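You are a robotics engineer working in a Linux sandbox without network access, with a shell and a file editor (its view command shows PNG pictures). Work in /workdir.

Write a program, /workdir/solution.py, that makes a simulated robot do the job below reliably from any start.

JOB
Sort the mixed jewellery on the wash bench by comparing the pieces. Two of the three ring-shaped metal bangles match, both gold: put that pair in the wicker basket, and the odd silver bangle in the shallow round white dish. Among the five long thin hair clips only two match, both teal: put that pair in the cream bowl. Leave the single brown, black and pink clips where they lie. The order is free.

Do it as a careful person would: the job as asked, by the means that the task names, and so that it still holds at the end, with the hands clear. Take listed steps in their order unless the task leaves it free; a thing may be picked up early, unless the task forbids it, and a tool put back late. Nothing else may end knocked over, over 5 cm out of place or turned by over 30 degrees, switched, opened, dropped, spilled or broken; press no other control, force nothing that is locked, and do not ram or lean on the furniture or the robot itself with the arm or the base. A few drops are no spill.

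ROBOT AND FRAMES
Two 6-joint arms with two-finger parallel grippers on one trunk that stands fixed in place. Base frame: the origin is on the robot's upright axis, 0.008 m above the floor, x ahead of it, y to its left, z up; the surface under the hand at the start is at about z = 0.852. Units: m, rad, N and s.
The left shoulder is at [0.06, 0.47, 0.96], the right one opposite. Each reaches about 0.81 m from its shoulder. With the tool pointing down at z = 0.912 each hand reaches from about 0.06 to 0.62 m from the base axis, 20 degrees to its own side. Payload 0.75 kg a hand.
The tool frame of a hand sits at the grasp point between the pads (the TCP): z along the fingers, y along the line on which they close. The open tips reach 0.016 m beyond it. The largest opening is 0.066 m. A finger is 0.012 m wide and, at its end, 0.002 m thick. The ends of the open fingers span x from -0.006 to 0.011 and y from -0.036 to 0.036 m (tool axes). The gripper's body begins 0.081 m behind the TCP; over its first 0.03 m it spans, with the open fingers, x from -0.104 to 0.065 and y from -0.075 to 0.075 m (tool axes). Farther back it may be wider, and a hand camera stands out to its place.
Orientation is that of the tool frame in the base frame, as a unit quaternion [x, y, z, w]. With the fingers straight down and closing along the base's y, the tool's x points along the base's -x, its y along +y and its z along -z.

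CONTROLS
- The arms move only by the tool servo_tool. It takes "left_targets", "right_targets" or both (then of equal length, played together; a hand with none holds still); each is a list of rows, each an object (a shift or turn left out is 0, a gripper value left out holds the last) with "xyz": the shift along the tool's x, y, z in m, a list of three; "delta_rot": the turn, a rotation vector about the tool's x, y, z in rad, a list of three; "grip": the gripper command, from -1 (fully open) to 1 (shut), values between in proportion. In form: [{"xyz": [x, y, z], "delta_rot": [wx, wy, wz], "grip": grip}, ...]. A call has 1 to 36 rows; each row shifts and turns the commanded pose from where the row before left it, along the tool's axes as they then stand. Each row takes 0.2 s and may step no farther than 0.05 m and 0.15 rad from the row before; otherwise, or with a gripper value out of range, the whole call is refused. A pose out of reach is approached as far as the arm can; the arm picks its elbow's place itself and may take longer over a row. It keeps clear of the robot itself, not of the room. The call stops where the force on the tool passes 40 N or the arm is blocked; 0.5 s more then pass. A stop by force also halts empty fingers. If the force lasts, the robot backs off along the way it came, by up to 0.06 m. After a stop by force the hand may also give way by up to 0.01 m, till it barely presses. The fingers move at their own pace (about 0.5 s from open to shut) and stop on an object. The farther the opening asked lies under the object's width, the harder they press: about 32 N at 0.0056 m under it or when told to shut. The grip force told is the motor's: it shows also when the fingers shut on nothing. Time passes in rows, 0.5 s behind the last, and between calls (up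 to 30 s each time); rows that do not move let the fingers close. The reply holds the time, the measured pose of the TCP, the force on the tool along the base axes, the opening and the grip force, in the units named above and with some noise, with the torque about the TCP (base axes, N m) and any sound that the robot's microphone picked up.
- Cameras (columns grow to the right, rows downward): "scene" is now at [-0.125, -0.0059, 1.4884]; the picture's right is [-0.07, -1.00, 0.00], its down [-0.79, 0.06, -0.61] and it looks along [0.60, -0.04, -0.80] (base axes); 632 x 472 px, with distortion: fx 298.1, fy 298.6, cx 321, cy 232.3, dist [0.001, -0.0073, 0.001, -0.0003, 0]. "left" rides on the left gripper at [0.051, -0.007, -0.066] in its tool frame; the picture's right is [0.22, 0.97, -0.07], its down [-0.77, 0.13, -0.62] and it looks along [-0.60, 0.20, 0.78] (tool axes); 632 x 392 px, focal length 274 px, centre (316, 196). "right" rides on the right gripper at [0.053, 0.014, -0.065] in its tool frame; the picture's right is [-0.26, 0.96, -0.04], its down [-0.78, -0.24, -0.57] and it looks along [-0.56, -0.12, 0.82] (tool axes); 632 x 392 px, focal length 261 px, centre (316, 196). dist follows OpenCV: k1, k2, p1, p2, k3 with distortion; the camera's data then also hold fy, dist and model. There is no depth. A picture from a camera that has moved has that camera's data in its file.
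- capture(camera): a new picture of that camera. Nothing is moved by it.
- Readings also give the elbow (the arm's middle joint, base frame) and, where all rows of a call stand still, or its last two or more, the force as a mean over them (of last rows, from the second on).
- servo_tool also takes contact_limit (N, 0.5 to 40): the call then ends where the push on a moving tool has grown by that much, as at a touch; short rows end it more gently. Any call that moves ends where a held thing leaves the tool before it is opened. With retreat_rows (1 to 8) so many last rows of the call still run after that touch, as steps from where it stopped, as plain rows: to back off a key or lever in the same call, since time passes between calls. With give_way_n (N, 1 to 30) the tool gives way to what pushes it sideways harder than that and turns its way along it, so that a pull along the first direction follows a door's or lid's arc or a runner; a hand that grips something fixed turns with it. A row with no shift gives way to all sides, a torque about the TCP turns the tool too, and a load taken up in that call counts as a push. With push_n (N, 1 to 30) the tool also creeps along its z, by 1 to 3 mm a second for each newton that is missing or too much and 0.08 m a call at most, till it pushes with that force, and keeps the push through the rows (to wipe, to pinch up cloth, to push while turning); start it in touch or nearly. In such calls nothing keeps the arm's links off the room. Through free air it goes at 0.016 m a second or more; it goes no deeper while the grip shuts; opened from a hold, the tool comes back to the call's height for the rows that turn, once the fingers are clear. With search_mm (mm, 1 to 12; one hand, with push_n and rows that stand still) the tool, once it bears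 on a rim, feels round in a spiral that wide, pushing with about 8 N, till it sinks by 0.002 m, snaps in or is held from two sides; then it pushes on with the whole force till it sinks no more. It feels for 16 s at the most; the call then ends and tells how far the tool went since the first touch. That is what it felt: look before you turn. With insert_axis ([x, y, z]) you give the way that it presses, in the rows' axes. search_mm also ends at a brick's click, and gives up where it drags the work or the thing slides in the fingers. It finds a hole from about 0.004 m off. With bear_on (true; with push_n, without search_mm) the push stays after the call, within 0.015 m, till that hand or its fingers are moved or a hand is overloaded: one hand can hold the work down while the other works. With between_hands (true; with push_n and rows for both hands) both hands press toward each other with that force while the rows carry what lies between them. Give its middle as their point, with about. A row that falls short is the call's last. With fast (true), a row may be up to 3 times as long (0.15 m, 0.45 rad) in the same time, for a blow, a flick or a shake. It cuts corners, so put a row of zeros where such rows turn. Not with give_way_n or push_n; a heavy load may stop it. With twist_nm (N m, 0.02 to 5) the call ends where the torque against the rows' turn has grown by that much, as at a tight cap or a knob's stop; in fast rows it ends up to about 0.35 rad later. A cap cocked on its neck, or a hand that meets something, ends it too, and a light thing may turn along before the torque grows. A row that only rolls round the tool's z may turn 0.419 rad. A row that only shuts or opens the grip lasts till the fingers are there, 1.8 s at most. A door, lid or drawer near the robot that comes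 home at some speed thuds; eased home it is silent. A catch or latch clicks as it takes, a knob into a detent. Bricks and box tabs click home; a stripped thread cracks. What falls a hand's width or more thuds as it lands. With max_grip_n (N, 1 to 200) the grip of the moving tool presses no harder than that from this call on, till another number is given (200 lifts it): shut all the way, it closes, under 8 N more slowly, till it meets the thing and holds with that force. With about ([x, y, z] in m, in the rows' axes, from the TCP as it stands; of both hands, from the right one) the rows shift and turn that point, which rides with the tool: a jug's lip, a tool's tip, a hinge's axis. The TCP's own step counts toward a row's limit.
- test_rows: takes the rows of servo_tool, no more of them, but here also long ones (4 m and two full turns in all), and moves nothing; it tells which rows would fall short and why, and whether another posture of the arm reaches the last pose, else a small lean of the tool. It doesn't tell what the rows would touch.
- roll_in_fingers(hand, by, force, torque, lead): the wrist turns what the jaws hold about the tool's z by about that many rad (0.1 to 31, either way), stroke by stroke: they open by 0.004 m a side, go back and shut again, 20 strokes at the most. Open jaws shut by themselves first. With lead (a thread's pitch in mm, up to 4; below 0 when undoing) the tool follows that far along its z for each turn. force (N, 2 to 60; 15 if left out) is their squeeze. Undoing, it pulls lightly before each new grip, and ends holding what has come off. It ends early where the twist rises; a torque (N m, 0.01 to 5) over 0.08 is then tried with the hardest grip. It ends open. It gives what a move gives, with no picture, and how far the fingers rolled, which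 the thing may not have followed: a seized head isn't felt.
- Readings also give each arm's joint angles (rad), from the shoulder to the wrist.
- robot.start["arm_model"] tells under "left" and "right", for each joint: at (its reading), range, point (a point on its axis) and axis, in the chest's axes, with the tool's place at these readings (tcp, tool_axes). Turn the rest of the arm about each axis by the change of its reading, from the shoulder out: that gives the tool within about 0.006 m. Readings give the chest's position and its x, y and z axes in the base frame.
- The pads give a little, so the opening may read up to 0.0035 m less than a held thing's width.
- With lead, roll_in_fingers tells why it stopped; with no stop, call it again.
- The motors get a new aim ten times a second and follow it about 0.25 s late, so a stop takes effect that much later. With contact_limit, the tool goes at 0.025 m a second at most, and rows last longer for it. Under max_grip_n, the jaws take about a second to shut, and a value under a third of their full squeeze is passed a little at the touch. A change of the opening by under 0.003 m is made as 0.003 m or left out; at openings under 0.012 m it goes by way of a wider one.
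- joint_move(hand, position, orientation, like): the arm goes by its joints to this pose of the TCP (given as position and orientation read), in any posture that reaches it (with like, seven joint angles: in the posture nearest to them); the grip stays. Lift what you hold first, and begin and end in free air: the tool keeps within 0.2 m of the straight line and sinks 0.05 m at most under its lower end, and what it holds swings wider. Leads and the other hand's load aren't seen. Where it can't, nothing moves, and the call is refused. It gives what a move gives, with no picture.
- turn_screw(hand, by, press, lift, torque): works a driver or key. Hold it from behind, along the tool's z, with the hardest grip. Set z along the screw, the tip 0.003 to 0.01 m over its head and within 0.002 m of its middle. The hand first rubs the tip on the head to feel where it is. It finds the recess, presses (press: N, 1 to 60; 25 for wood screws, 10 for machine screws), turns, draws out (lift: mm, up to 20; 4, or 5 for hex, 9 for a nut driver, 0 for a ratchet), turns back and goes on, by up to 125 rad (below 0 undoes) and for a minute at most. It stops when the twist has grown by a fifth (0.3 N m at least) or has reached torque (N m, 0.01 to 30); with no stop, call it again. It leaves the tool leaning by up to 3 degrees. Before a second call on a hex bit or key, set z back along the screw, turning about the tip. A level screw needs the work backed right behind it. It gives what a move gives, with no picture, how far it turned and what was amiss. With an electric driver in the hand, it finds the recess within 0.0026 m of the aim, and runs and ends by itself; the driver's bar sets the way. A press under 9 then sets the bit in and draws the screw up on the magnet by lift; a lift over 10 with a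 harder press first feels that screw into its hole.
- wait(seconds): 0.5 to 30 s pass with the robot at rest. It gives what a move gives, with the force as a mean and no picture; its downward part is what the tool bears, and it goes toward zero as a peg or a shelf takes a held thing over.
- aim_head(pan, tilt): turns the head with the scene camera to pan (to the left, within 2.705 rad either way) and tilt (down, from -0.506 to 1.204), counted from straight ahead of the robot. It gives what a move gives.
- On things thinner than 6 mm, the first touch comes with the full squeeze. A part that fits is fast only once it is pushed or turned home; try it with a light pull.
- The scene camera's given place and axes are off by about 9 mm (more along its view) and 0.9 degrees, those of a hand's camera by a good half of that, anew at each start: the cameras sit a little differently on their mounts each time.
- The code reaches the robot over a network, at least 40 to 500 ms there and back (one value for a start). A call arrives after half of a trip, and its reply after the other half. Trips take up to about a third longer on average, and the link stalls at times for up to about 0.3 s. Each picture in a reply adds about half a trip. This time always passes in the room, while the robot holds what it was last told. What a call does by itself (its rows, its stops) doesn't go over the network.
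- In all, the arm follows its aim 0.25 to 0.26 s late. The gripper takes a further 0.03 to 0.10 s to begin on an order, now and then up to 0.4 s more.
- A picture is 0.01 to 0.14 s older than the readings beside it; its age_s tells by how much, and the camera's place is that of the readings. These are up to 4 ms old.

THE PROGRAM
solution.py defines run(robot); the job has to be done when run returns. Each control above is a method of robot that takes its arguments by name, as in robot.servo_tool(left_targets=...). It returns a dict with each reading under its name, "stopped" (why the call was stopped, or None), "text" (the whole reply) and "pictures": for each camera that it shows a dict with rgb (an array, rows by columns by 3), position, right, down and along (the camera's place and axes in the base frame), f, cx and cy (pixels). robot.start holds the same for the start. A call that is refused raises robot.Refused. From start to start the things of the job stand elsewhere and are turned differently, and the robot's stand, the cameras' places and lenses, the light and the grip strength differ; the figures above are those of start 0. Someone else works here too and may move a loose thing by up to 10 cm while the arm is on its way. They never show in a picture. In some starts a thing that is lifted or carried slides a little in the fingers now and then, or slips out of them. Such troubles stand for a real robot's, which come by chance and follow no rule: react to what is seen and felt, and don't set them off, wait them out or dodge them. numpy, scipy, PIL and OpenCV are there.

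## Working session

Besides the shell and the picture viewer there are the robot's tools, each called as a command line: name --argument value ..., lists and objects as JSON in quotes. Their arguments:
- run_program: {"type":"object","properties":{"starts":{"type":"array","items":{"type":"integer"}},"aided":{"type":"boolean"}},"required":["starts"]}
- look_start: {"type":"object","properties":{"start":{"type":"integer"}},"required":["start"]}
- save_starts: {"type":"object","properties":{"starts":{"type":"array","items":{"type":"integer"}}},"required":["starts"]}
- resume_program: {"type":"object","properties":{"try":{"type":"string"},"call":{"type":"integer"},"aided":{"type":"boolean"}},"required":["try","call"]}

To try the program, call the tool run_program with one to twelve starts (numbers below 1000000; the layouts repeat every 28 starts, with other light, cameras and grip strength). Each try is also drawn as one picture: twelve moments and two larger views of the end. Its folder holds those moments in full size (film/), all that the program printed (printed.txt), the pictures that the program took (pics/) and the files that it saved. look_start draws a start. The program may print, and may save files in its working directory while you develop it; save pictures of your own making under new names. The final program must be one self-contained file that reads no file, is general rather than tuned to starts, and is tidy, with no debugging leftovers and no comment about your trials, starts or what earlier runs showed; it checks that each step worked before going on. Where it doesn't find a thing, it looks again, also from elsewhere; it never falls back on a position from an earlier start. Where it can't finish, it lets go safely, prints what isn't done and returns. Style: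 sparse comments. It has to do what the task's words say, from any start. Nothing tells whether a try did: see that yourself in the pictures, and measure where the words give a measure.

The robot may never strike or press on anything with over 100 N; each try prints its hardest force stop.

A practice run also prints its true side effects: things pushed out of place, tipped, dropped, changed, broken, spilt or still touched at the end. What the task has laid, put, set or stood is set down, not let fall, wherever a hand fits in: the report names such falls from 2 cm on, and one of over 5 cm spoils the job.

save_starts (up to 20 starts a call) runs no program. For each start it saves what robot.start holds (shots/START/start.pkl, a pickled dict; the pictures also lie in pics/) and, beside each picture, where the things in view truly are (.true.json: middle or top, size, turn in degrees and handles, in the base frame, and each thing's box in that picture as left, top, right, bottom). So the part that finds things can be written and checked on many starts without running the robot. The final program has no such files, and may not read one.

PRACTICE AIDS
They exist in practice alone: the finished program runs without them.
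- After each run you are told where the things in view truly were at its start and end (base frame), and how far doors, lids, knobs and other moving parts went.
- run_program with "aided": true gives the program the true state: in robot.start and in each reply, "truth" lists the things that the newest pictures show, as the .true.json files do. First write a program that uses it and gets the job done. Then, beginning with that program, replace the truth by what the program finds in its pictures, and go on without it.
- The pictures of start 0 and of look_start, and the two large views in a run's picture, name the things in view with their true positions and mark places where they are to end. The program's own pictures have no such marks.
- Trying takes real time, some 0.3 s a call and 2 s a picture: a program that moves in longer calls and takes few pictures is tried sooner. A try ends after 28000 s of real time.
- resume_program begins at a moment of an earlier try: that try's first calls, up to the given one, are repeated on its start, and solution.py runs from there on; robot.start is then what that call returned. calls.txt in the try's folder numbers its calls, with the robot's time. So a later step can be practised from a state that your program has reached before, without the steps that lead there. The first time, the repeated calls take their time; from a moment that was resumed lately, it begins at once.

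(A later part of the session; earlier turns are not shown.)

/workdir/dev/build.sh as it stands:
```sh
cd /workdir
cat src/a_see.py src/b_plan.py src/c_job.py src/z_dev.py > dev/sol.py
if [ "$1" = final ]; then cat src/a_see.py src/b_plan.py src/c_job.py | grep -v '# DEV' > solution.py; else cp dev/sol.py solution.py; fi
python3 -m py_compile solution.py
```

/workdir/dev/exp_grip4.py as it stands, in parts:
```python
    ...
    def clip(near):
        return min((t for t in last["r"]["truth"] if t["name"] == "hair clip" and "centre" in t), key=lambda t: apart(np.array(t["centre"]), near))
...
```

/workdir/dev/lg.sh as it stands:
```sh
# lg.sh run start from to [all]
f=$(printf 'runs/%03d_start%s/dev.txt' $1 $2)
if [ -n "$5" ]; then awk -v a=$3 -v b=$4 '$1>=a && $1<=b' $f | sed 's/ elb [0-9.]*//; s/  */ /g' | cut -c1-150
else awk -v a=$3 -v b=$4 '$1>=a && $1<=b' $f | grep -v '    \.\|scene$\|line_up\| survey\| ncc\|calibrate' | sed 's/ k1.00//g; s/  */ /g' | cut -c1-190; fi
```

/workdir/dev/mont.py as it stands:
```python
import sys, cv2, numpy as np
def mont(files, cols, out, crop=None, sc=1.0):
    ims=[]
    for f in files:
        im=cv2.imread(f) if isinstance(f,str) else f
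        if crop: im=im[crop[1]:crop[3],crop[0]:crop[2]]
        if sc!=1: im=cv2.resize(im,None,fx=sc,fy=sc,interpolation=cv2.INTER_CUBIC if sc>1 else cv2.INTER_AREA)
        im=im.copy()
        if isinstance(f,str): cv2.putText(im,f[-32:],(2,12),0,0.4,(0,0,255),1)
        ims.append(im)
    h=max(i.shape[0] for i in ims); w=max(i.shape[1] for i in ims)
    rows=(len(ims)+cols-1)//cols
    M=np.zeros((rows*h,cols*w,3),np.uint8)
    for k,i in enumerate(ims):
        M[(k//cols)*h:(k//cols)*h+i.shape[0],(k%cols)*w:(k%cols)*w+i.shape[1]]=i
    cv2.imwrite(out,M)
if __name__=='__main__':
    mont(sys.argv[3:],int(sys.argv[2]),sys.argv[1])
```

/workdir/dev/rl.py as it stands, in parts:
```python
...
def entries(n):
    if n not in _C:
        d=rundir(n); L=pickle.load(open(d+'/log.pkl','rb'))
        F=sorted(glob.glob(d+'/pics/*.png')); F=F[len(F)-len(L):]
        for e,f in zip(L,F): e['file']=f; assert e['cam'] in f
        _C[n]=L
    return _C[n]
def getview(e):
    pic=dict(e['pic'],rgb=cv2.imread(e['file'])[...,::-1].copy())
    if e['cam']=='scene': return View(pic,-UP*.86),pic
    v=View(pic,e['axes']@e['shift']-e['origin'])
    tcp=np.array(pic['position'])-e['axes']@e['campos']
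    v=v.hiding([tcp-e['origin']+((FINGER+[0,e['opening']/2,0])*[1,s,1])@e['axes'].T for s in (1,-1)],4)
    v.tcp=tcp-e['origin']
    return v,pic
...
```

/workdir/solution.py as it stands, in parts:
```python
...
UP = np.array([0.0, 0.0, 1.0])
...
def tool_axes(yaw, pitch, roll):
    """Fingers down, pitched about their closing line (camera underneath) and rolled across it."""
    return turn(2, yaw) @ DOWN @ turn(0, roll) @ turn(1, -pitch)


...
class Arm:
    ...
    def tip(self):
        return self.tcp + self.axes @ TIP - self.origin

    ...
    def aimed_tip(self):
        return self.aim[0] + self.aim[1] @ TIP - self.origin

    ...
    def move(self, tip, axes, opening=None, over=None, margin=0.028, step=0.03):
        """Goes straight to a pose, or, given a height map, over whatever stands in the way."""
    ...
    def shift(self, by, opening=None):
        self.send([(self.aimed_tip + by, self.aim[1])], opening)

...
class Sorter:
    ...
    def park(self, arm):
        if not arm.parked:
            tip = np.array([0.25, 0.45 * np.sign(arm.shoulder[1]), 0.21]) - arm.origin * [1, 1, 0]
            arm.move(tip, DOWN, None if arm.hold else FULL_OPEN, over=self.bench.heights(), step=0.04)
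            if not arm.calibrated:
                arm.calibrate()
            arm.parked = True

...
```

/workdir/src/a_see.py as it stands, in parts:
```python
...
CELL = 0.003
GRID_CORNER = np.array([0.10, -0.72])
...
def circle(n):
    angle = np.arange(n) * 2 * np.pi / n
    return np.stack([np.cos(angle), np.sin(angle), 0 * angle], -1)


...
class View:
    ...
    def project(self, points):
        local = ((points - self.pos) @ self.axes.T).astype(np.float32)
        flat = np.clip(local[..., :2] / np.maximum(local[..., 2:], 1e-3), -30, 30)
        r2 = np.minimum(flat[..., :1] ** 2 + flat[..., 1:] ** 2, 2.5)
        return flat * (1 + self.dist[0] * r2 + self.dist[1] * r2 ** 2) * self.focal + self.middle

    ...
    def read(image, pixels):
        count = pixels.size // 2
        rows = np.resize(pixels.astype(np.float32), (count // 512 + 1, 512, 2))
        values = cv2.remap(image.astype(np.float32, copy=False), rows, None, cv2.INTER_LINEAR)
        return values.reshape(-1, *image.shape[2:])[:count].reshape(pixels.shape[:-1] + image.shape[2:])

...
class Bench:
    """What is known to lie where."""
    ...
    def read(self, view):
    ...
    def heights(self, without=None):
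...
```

View /workdir/runs/026_start103/film.png

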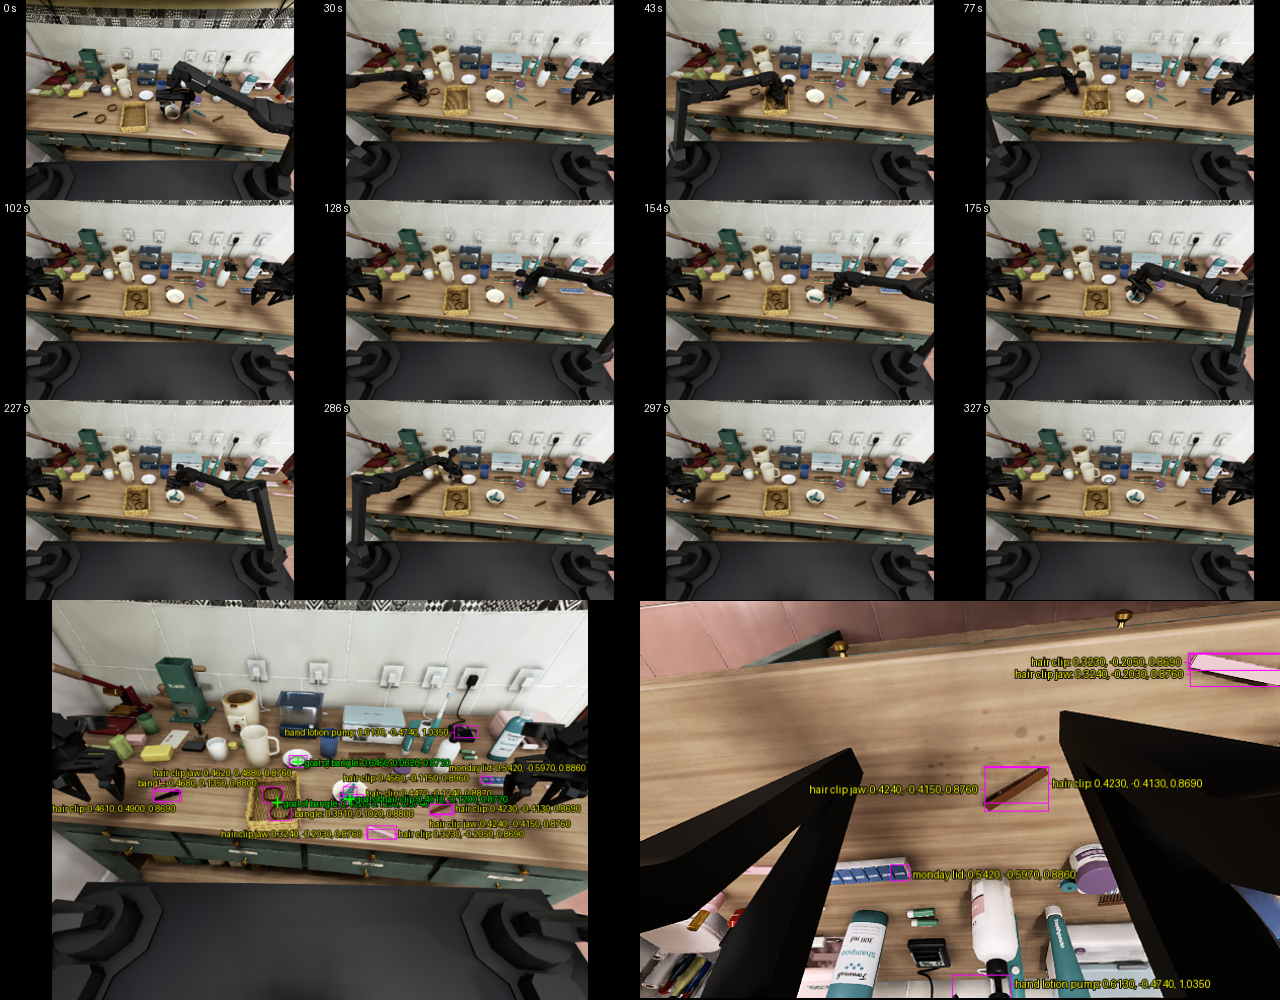

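```bash
cd /workdir && sh dev/lg.sh 26 103 278 322 a | grep -v 'ncc\|scene$' | cut -c1-130; cat > dev/t_hm2.py <<'E'
from rl import *
ims=[]
for n in sys.argv[1:]:
    name,t=n.split('@')
    L=entries(name); S=[e for e in L if e['cam']=='scene' and all(e['parked'])]
    e=[e for e in S if e['t']<=float(t)][-1]
    b=Bench(); b.read(getview(S[0])[0]); b.loose=[]; v=getview(e)[0]; b.read(v)
    h=b.heights(); im=cv2.applyColorMap(np.clip(h/.16*255,0,255).astype(np.uint8),cv2.COLORMAP_TURBO)
    im=cv2.resize(im,None,fx=4,fy=4,interpolation=cv2.INTER_NEAREST)
    T={t['name']:t for f in L if f['t']<=e['t'] for t in f['truth'] or [] if 'centre' in t}
    for k,t in T.items():
        if 'jug' in k or 'dish' in k or 'tumbler' in k or 'cup' in k: print(k,{a:b for a,b in t.items() if a not in('name','box')})
        c=(np.array(t['centre'][:2])-GRID_CORNER)/CELL*4; cv2.circle(im,(int(c[1]),int(c[0])),3,(255,255,255),-1)
    im=im[4*95:4*220,4*210:4*368][::-1,::-1].copy()
    p=v.project(b.vessels['dish'].pos).astype(int); pic=cv2.imread(e['file'])[p[1]-65:p[1]+60,p[0]-100:p[0]+58]
    ims+=[cv2.resize(pic,None,fx=4,fy=4,interpolation=cv2.INTER_CUBIC),im]
mont(ims,2,'dev/m0.png',sc=1)
E
python3 dev/t_hm2.py 26:103@250 26:103@300
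```

```text
 278.3 . l 1 [ 0.3612 -0.0642 0.8718] lag [-0.7 -4.1 10.9] F [-2.8, -5.4, 16.8] 0.0081 
 279.1 . l 1 [ 0.3614 -0.0646 0.8717] lag [-0.5 -4.4 13.3] F [-2.9, -8.3, 20.2] 0.0081 
 279.8 . l 1 [ 0.3615 -0.0647 0.8717] lag [-0.4 -4.5 15.8] F [-4.8, -5.6, 22.1] 0.0081 
 280.6 . l 1 [ 0.3615 -0.0647 0.8719] lag [-0.1 -0.1 2.1] F [-0.6, -2.4, 11.2] 0.0081 
 281.7 . l 2 [ 0.3618 -0.0646 0.8721] lag [0.1 0. 2.3] F [-6.7, 15.9, 8.1] 0.0067 
 281.7 shut 0.0067
 282.9 . l 3 [ 0.3606 -0.0598 0.8811] lag [ -0.8 4.1 -28.9] F [-4.7, 10.6, -6.0] 0.0067 
 282.9 release 5.544 [0. 0. 0.0183] [-40.9636 -16. ]
 286.4 . l 13 [0.5904 0.0957 0.9659] lag [ 2. -0.9 -0.8] F [4.1, -2.2, 6.0] 0.0067 
 286.4 pic 42 left {ngle 0.611,0.124,0.071 y128 t17} {dish 0.649,0.066,-0.000 y-77 t0}
 286.4 rim [-0.0025 -0.0005 -0.0025] 0.8355
 288.4 . l 5 [0.6296 0.038 0.923 ] lag [ 0.9 0.1 -2.4] F [-28.8, 16.7, 0.3] 0.0067 
 289.2 . l 1 [0.6308 0.0365 0.9227] lag [ 1.9 -1.4 5.2] F [9.1, -5.6, 10.5] 0.0067 
 290.0 . l 1 [0.63 0.0327 0.9205] lag [ 1. -5.1 10.9] F [22.1, -16.0, 16.1] 0.0067 
 290.8 . l 1 [0.6301 0.0313 0.9198] lag [ 0.9 -6.4 18.1] F [18.3, -14.2, 18.8] 0.0067 
 291.5 . l 1 [0.6317 0.0331 0.919 ] lag [ 1.6 1.6 -4.6] F [-28.9, 16.7, 0.0] 0.0067 
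 291.5 set True [ 0.0031 -0.0045 0.0215] 0.0067
 293.3 . l 6 [0.5921 0.0902 0.9648] lag [ 4.5 -1.1 -30.8] F [24.2, -13.1, 1.2] 0.0063 
 296.5 . l 13 [0.2532 0.4467 1.0763] lag [ 3.2 -3.4 -0.8] F [8.5, -2.3, 4.7] 0.0063 
 296.5 survey <bowl 0.445,-0.119,0.000 y0 k0.97 s0.89 t-0.08> <dish 0.651,0.066,0.000 y0 k1.01 s0.98 t-0.01> <basket 0.435,0.131,0
 296.5 release 6.353 [0. 0. 0.0183] [-40.9636 -16. ]
 301.7 . l 17 [0.5813 0.0845 0.9548] lag [ 0.1 4.3 -11.8] F [-17.2, 11.4, -0.9] 0.0063 
 301.7 pic 45 left {ngle 0.595,0.116,0.062 y143 t16} {dish 0.649,0.066,-0.000 y-77 t0}
 301.7 rim [-0.001 -0.002 -0.003] 0.7974
 303.4 . l 5 [0.6371 0.0368 0.9135] lag [ 1.2 3.3 -11.4] F [-27.8, 20.3, -3.2] 0.0063 
 304.2 . l 1 [0.6376 0.0328 0.9131] lag [ 2.7 2.9 -11.8] F [-28.9, 20.2, -2.6] 0.0063 
 305.0 . l 1 [0.6377 0.0326 0.9131] lag [ 4.3 2.4 -13.9] F [8.9, -4.9, 3.5] 0.0063 
 305.8 . l 1 [0.634 0.0334 0.9035] lag [ 2.4 2.6 -25.8] F [22.4, -14.6, 1.7] 0.0063 
 306.6 . l 1 [0.6343 0.0335 0.9017] lag [ 1.4 2.9 -25.1] F [16.3, -10.6, 1.7] 0.0063 
 307.6 . l 1 [0.6344 0.0334 0.9018] lag [ 0.4 3. -22.5] F [-12.4, 8.6, -2.5] 0.0063 
 308.3 . l 1 [0.6349 0.0324 0.903 ] lag [ 0.9 2.1 -18.9] F [1.7, -0.8, 1.0] 0.0063 
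 309.1 . l 1 [0.6352 0.0321 0.9026] lag [ 1.1 1.8 -16.8] F [7.2, -5.5, 3.8] 0.0063 
 309.8 . l 1 [0.6345 0.0346 0.8954] lag [ -0.6 2.2 -11. ] F [-28.4, 19.1, -2.4] 0.0063 
 309.8 set True [-0.0016 0.0014 -0.0018] 0.0063
 311.9 . l 2 [0.6344 0.035 0.8951] lag [ -0.6 2.6 -11.3] F [-13.3, 8.5, -1.9] 0.0141 
 313.6 . l 6 [0.5832 0.0759 0.9425] lag [ 3.1 -1.1 -32.1] F [21.5, -14.9, 0.4] 0.0141 
 315.0 . l 2 [0.5823 0.077 0.942 ] lag [ 2.3 -0. -32.6] F [14.8, -11.3, -2.6] 0.0659 
 315.0 pic 46 left {ngle 0.646,0.067,0.006 y139 t0} {dish 0.649,0.067,0.001 y-77 t0}
 315.0 spot
 320.8 . l 24 [0.5732 0.084 0.9774] lag [ 1.7 0.8 -32.5] F [0.7, 0.7, -7.9] 0.0659 
 320.8 pic 47 left {ngle 0.472,0.139,0.006 y-44 t0} {ngle 0.646,0.066,0.005 y139 t0} {dish 0.649,0.066,-0.000 y-77 t0}
 320.8 spot <silver 0.639,0.073,0.016 y0 k1.00 s0.77 t0.02>
face mask cup {'centre': [0.685, 0.371, 0.898], 'size': [0.072, 0.072, 0.06], 'yaw': -95.0, 'tilt': 0, 'foot_top_z': [0.868, 0.928]}
spare soap dish {'centre': [0.645, 0.062, 0.881], 'size': [0.11, 0.107, 0.027], 'yaw': -77.0, 'tilt': 0, 'foot_top_z': [0.868, 0.894]}
water jug {'centre': [0.653, 0.209, 0.931], 'size': [0.134, 0.094, 0.125], 'yaw': -135.0, 'tilt': 0, 'foot_top_z': [0.868, 0.993]}
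face mask cup {'centre': [0.685, 0.371, 0.898], 'size': [0.072, 0.072, 0.06], 'yaw': -95.0, 'tilt': 0, 'foot_top_z': [0.868, 0.928]}
spare soap dish {'centre': [0.645, 0.062, 0.881], 'size': [0.11, 0.107, 0.027], 'yaw': -77.0, 'tilt': 0, 'foot_top_z': [0.868, 0.894]}
water jug {'centre': [0.658, 0.194, 0.931], 'size': [0.134, 0.094, 0.125], 'yaw': -99.0, 'tilt': 0, 'foot_top_z': [0.868, 0.993]}
```

View /workdir/dev/m0.png

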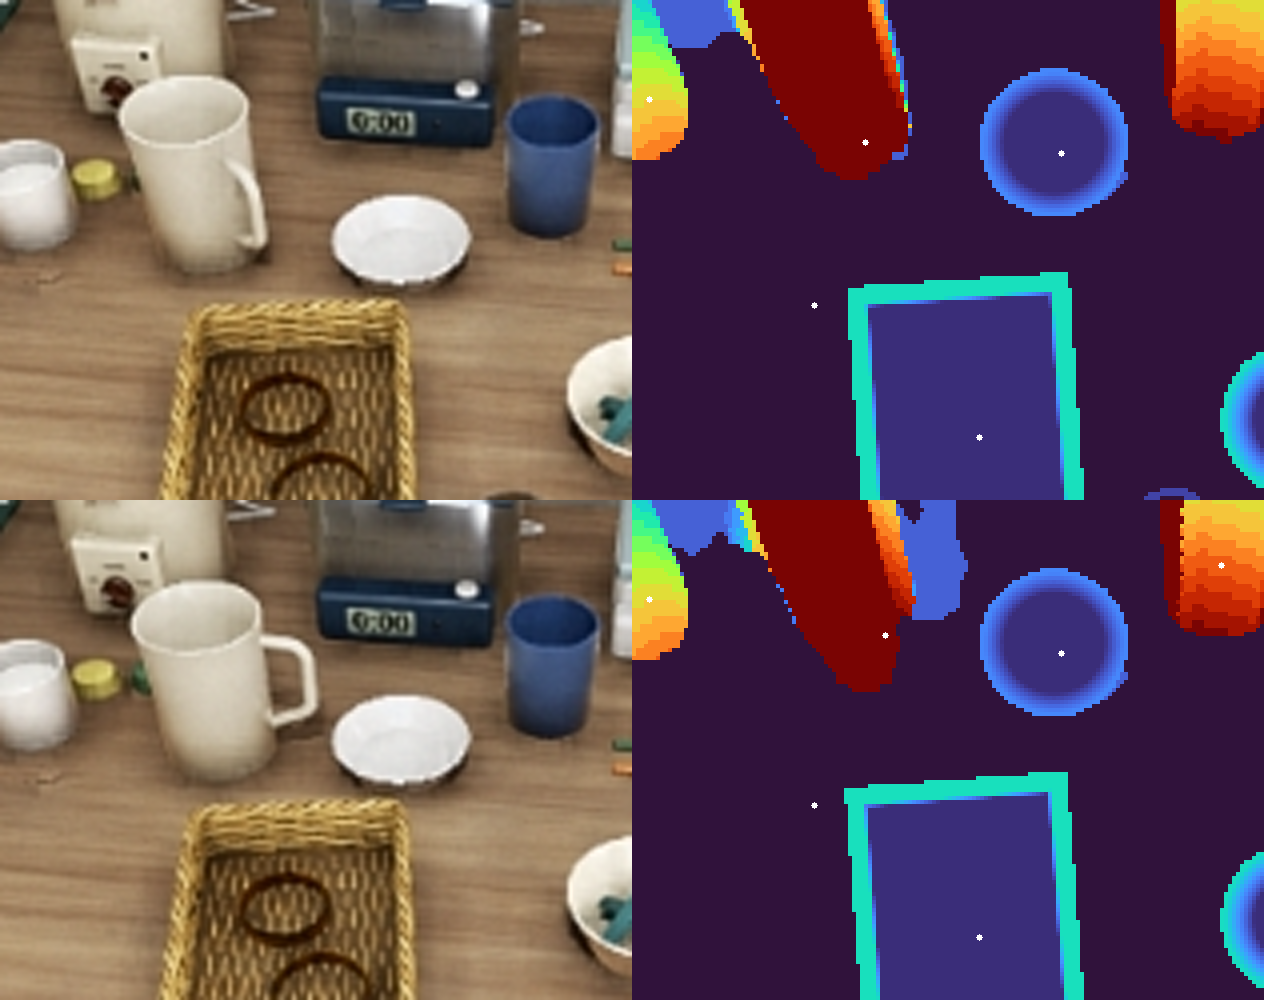

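```bash
cd /workdir && cat dev/t_mv.py; sh dev/lg.sh 26 44 188 200 a | grep -v 'ncc\|scene$' | cut -c1-130; sh dev/lg.sh 26 47 192 201 a | grep -v 'ncc\|scene$' | cut -c1-130; grep survey runs/026_start71/dev.txt | grep -o '<teal[^>]*>' | sort | uniq | head -20
```

```text
import sys; sys.path[:0]=['dev']
from rl import *
n=sys.argv[1]; a,b=map(float,sys.argv[2:4])
for m in pickle.load(open(rundir(n)+'/moves.pkl','rb')):
    t,h,p,q,op,hold,T=m[:7]
    if not(a<=t<=b) or not T: continue
    R=Rotation.from_quat(q).as_matrix(); tip=p+R@TIP
    o=min(T,key=lambda o:np.linalg.norm(o['centre']-tip)); loc=(o['centre']-tip)@R*1000
    print('%.1f'%t,'tip',np.round(tip,4),'op',op,o['name'][-4:],o['centre'],o.get('foot_top_z'),'y',o['yaw'],'t',o['tilt'],'loc',np.round(loc,1),*m[7:])
 188.7 . r 1 [ 0.4076 -0.1528 0.8759] lag [-0.5 0.7 2.5] F [-8.3, -4.8, -2.2] 0.0168 
 189.8 . r 2 [ 0.4081 -0.1524 0.876 ] lag [-0.1 1.1 2.6] F [7.0, 4.1, 4.3] 0.0119 
 189.8 shut 0.0119
 190.6 . r 1 [ 0.4059 -0.1528 0.8777] lag [-2. -0.3 -3.3] F [-8.3, -6.2, -4.3] 0.0119 
 192.2 . r 5 [ 0.4045 -0.1675 0.8766] lag [-3.2 0.9 -8.4] F [0.0, 1.8, -4.6] 0.0119 
 193.3 . r 3 [ 0.405 -0.1693 0.9009] lag [ -2.6 -0.8 -13.7] F [0.0, 0.7, -8.2] 0.0119 
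 193.3 release 3.416 [-0.0055 -0.0095 0.0357] [-1.9805 -8. ]
 196.0 . r 6 [ 0.4061 -0.0962 0.9484] lag [ 1. -1.2 10. ] F [3.1, 2.3, 1.9] 0 stopped in row 6 (right hand): the held thing left t
 197.9 . r 6 [ 0.4166 -0.1219 1.0338] lag [ 1.1 1. -15.5] F [-0.7, 2.3, -7.9] 0 
 192.2 . r 1 [ 0.4375 -0.2292 0.8695] lag [ 1.1 2.5 13.4] F [-1.4, -0.3, 21.6] 0.0179 
 193.0 . r 1 [ 0.4375 -0.2291 0.8696] lag [ 1.1 2.6 16. ] F [-7.8, -4.9, 21.5] 0.018 
 193.8 . r 1 [ 0.4372 -0.2293 0.8697] lag [-0.2 -0.2 2.1] F [-11.7, -8.3, 1.4] 0.0177 
 195.1 . r 2 [ 0.4373 -0.228 0.8699] lag [-0.1 1. 2.3] F [-6.7, -4.5, 3.2] 0.0107 
 195.1 shut 0.0107
 196.3 . r 3 [ 0.4353 -0.2291 0.894 ] lag [ -1.7 0.1 -13.9] F [-0.4, 0.4, -7.4] 0.0107 
 196.3 release 3.513 [-0.0055 -0.0095 0.028 ] [-10. 0.]
 199.4 . r 9 [ 0.4443 -0.1437 0.9423] lag [ 0.3 -15. 16.8] F [5.3, 4.4, 3.2] 0 stopped in row 8 (right hand): the held thing left 
<teal 0.500,-0.285,0.000 y130 k1.00 s0.79 t-0.13>
<teal 0.501,-0.285,0.000 y130 k1.00 s0.79 t-0.13>
<teal 0.645,-0.621,0.000 y96 k1.00 s0.47 t0.02>
<teal 0.645,-0.621,0.000 y97 k1.00 s0.48 t0.03>
<teal 0.645,-0.622,0.000 y96 k1.00 s0.48 t0.02>
<teal 0.645,-0.622,0.000 y96 k1.00 s0.48 t0.03>
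<teal 0.645,-0.622,0.000 y97 k1.00 s0.48 t0.02>
<teal 0.645,-0.622,0.000 y97 k1.00 s0.48 t0.03>
<teal 0.646,-0.622,0.000 y95 k1.00 s0.47 t0.04>
<teal 0.646,-0.622,0.000 y95 k1.00 s0.48 t0.04>
<teal 0.648,-0.621,0.000 y97 k1.00 s0.48 t0.07>
<teal 0.648,-0.621,0.000 y98 k1.00 s0.48 t0.08>
<teal 0.648,-0.622,0.000 y96 k1.00 s0.47 t0.08>
<teal 0.648,-0.622,0.000 y98 k1.00 s0.48 t0.08>
<teal 0.648,-0.623,0.000 y97 k1.00 s0.48 t0.07>
<teal 0.649,-0.620,0.000 y97 k1.00 s0.48 t0.09>
<teal 0.649,-0.622,0.000 y97 k1.00 s0.48 t0.09>
<teal 0.669,-0.622,0.000 y100 k1.00 s0.53 t0.06>
<teal 0.670,-0.622,0.000 y98 k1.00 s0.43 t0.05>
<teal 0.670,-0.622,0.000 y98 k1.00 s0.46 t0.05>
```

```bash
cd /workdir && sh dev/build.sh final && cat >> solution.py <<'E'


def run(robot):
    s = Sorter(robot)
    s.park(s.arms[0]); arm = s.arms[1]; s.park(arm)
    out = np.array([0.68, 0.73, 0]); side = np.cross(UP, out)
    for r, pitch in ((0.36, 0), (0.46, 0.1), (0.58, 0.35), (0.70, 0.75)):
        axes = tool_axes(np.array([0.82]), np.array([pitch]), np.array([0.0]))[0]
        p = arm.shoulder * [1, 1, 0] + r * out + UP * 0.13
        for name, d in (("out", out), ("diag", (out + side) * .707), ("side", side), ("in", -out)):
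            if r > .5 and name in ("out", "diag"): continue
            arm.move(p + 0.04 * UP - 0.03 * out, axes); arm.move(p, axes); arm.move(p + 0.06 * UP, axes)
            lags = [arm.tip[2] - arm.aimed_tip[2]]
            for k in range(5):
                arm.shift(0.022 * d); lags.append(arm.tip[2] - arm.aimed_tip[2])
            print(r, name, np.round(1000 * np.array(lags)))
E
```

```text
(no output)
```

run_program --starts '[44,101]' --aided true

```text
start 44: the program ran to its end; ended at 97 s after 102 calls; force stops 0; side effects: none; picture: runs/027_start44/film.png
truly, at the start (base frame, m): bangle middle [0.405, 0.333, 0.875], turned 42.0 degrees; guest basket top [0.336, 0.143, 0.875], turned 5.0 degrees; bangle middle [0.282, 0.359, 0.875], turned -89.0 degrees; hair clip middle [0.377, -0.153, 0.871], turned -21.0 degrees; salts bowl top [0.386, -0.064, 0.874], turned -94.0 degrees; hair clip middle [0.311, -0.251, 0.871], turned 87.0 degrees; bangle middle [0.542, -0.02, 0.875], turned -159.0 degrees; spare soap dish top [0.575, 0.108, 0.873], turned -82.0 degrees; hair clip middle [0.402, 0.478, 0.871], turned -31.0 degrees; hair clip middle [0.311, -0.12, 0.871], turned -93.0 degrees; hair clip jaw middle [0.312, -0.117, 0.878], turned to -0.0 degrees (shut 0.0, open 19.0); salts bowl middle [0.386, -0.064, 0.896], turned -94.0 degrees; guest basket middle [0.336, 0.143, 0.895], turned 5.0 degrees; hair clip jaw middle [0.374, -0.152, 0.878], turned to -0.0 degrees (shut 0.0, open 19.0); water jug middle [0.554, 0.28, 0.932], turned -124.0 degrees; hair clip jaw middle [0.311, -0.254, 0.878], turned to -0.0 degrees (shut 0.0, open 19.0)
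truly, at the end (base frame, m): bangle middle [0.405, 0.333, 0.875], turned 42.0 degrees; guest basket top [0.336, 0.143, 0.875], turned 5.0 degrees; bangle middle [0.282, 0.359, 0.875], turned -89.0 degrees; salts bowl top [0.386, -0.064, 0.874], turned -94.0 degrees; hair clip middle [0.311, -0.251, 0.871], turned 87.0 degrees; bangle middle [0.542, -0.02, 0.875], turned -159.0 degrees; spare soap dish top [0.575, 0.108, 0.873], turned -82.0 degrees; hair clip middle [0.402, 0.478, 0.871], turned -31.0 degrees; hair clip middle [0.311, -0.12, 0.871], turned -93.0 degrees; salts bowl middle [0.386, -0.064, 0.896], turned -94.0 degrees; hair clip jaw middle [0.374, -0.152, 0.878], turned to -0.0 degrees (shut 0.0, open 19.0); hair clip jaw middle [0.312, -0.117, 0.878], turned to -0.0 degrees (shut 0.0, open 19.0); toothbrush middle [0.606, -0.123, 0.877], turned -84.0 degrees; spare soap dish middle [0.575, 0.108, 0.882], turned -82.0 degrees; hair clip jaw middle [0.399, 0.48, 0.878], turned to -0.0 degrees (shut 0.0, open 19.0); toothbrush beaker middle [0.661, 0.029, 0.913], turned -84.0 degrees
truly, parts that move: hair clip jaw turns from 0 (shut) to 19 (open) degrees: -0 at the start, -0 to -0 on the way, -0 at the end; hair clip jaw turns from 0 (shut) to 19 (open) degrees: -0 at the start, -0 to -0 on the way, -0 at the end; hair clip jaw turns from 0 (shut) to 19 (open) degrees: -0 at the start, -0 to -0 on the way, -0 at the end; hair clip jaw turns from 0 (shut) to 19 (open) degrees: -0 at the start, -0 to -0 on the way, -0 at the end; hair clip jaw turns from 0 (shut) to 19 (open) degrees: -0 at the start, -0 to -0 on the way, -0 at the end; hair clip jaw turns from 0 (shut) to 19 (open) degrees: -0 at the start, -0 to -0 on the way, -0 at the end
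0.36 out [-6.  1.  2.  3.  3.  3.]
0.36 diag [-2.  3.  3.  4.  4.  5.]
0.36 side [-5. -3.  0.  5.  4.  5.]
0.36 in [-3. -3. -4. -3. -2. -2.]
0.46 out [ 3.  4.  4.  4. -0.  5.]
0.46 diag [3. 4. 3. 4. 4. 5.]
0.46 side [-0.  2.  4.  5.  5.  4.]
0.46 in [ 3. -7. -6. -4. -4. -3.]
0.58 side [5. 6. 5. 4. 4. 4.]
0.58 in [  4. -14. -12. -11. -10.  -8.]
0.7 side [  0.   5.  -9. -12. -22. -20.]
0.7 in [  2. -20. -17. -16. -14. -14.]

start 101: the program ran to its end; ended at 130 s after 102 calls; force stops 0; side effects: none; picture: runs/027_start101/film.png
truly, at the start (base frame, m): bangle middle [0.491, 0.281, 0.867], turned -89.0 degrees; guest basket top [0.395, 0.122, 0.867], turned 175.0 degrees; bangle middle [0.353, 0.285, 0.867], turned -68.0 degrees; hair clip middle [0.535, -0.23, 0.863], turned 19.0 degrees; salts bowl top [0.433, -0.144, 0.866], turned 80.0 degrees; bangle middle [0.553, -0.115, 0.867], turned -26.0 degrees; spare soap dish top [0.603, 0.049, 0.866], turned -74.0 degrees; hair clip middle [0.481, -0.328, 0.863], turned -154.0 degrees; hair clip middle [0.313, -0.14, 0.863], turned 86.0 degrees; guest basket middle [0.395, 0.122, 0.887], turned 175.0 degrees; hair clip jaw middle [0.313, -0.143, 0.87], turned to -0.0 degrees (shut 0.0, open 19.0); salts bowl middle [0.433, -0.144, 0.885], turned 80.0 degrees; hair clip jaw middle [0.358, -0.362, 0.87], turned to -0.0 degrees (shut 0.0, open 19.0); hair clip jaw middle [0.532, -0.231, 0.87], turned to -0.0 degrees (shut 0.0, open 19.0); hair clip jaw middle [0.483, -0.327, 0.87], turned to -0.0 degrees (shut 0.0, open 19.0); spare soap dish middle [0.603, 0.049, 0.875], turned -74.0 degrees
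truly, at the end (base frame, m): bangle middle [0.491, 0.281, 0.867], turned -89.0 degrees; guest basket top [0.395, 0.122, 0.867], turned 175.0 degrees; bangle middle [0.353, 0.285, 0.867], turned -68.0 degrees; hair clip middle [0.535, -0.23, 0.863], turned 19.0 degrees; salts bowl top [0.433, -0.144, 0.866], turned 80.0 degrees; bangle middle [0.553, -0.115, 0.867], turned -26.0 degrees; spare soap dish top [0.603, 0.049, 0.866], turned -74.0 degrees; hair clip middle [0.481, -0.328, 0.863], turned -154.0 degrees; hair clip middle [0.459, 0.412, 0.863], turned 30.0 degrees; hair clip middle [0.313, -0.14, 0.863], turned 86.0 degrees; salts bowl middle [0.433, -0.144, 0.885], turned 80.0 degrees; guest basket middle [0.395, 0.122, 0.887], turned 175.0 degrees; hair clip jaw middle [0.313, -0.143, 0.87], turned to -0.0 degrees (shut 0.0, open 19.0); spare soap dish middle [0.603, 0.049, 0.875], turned -74.0 degrees; hair clip jaw middle [0.532, -0.231, 0.87], turned to -0.0 degrees (shut 0.0, open 19.0); toothbrush beaker middle [0.699, -0.054, 0.908], turned -91.0 degrees
truly, parts that move: hair clip jaw turns from 0 (shut) to 19 (open) degrees: -0 at the start, -0 to -0 on the way, -0 at the end; hair clip jaw turns from 0 (shut) to 19 (open) degrees: -0 at the start, -0 to -0 on the way, -0 at the end; hair clip jaw turns from 0 (shut) to 19 (open) degrees: -0 at the start, -0 to -0 on the way, -0 at the end; hair clip jaw turns from 0 (shut) to 19 (open) degrees: -0 at the start, -0 to -0 on the way, -0 at the end; hair clip jaw turns from 0 (shut) to 19 (open) degrees: -0 at the start, -0 to -0 on the way, -0 at the end; hand lotion pump slides from 0 (shut) to 13 (open) mm: -0 at the start, -0 to -0 on the way, -0 at the end; hair clip jaw turns from 0 (shut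) to 19 (open) degrees: -0 at the start, -0 to -0 on the way, -0 at the end
0.36 out [-4.  0.  1.  2.  2.  2.]
0.36 diag [-7.  1.  1.  1.  2.  1.]
0.36 side [-4. -3. -1.  2.  2.  2.]
0.36 in [-3. -5. -2. -2. -0. -0.]
0.46 out [-1.  1.  1.  0.  3.  1.]
0.46 diag [-1.  2.  2.  2.  2.  5.]
0.46 side [3. 4. 5. 4. 4. 3.]
0.46 in [ 0. -8. -7. -5. -5. -3.]
0.58 side [2. 3. 3. 3. 4. 3.]
0.58 in [  2. -13. -11.  -9.  -8.  -7.]
0.7 side [ -2.   2.   0.  -4.  -6. -17.]
0.7 in [  7. -14. -11.  -9.  -8.  -7.]
```

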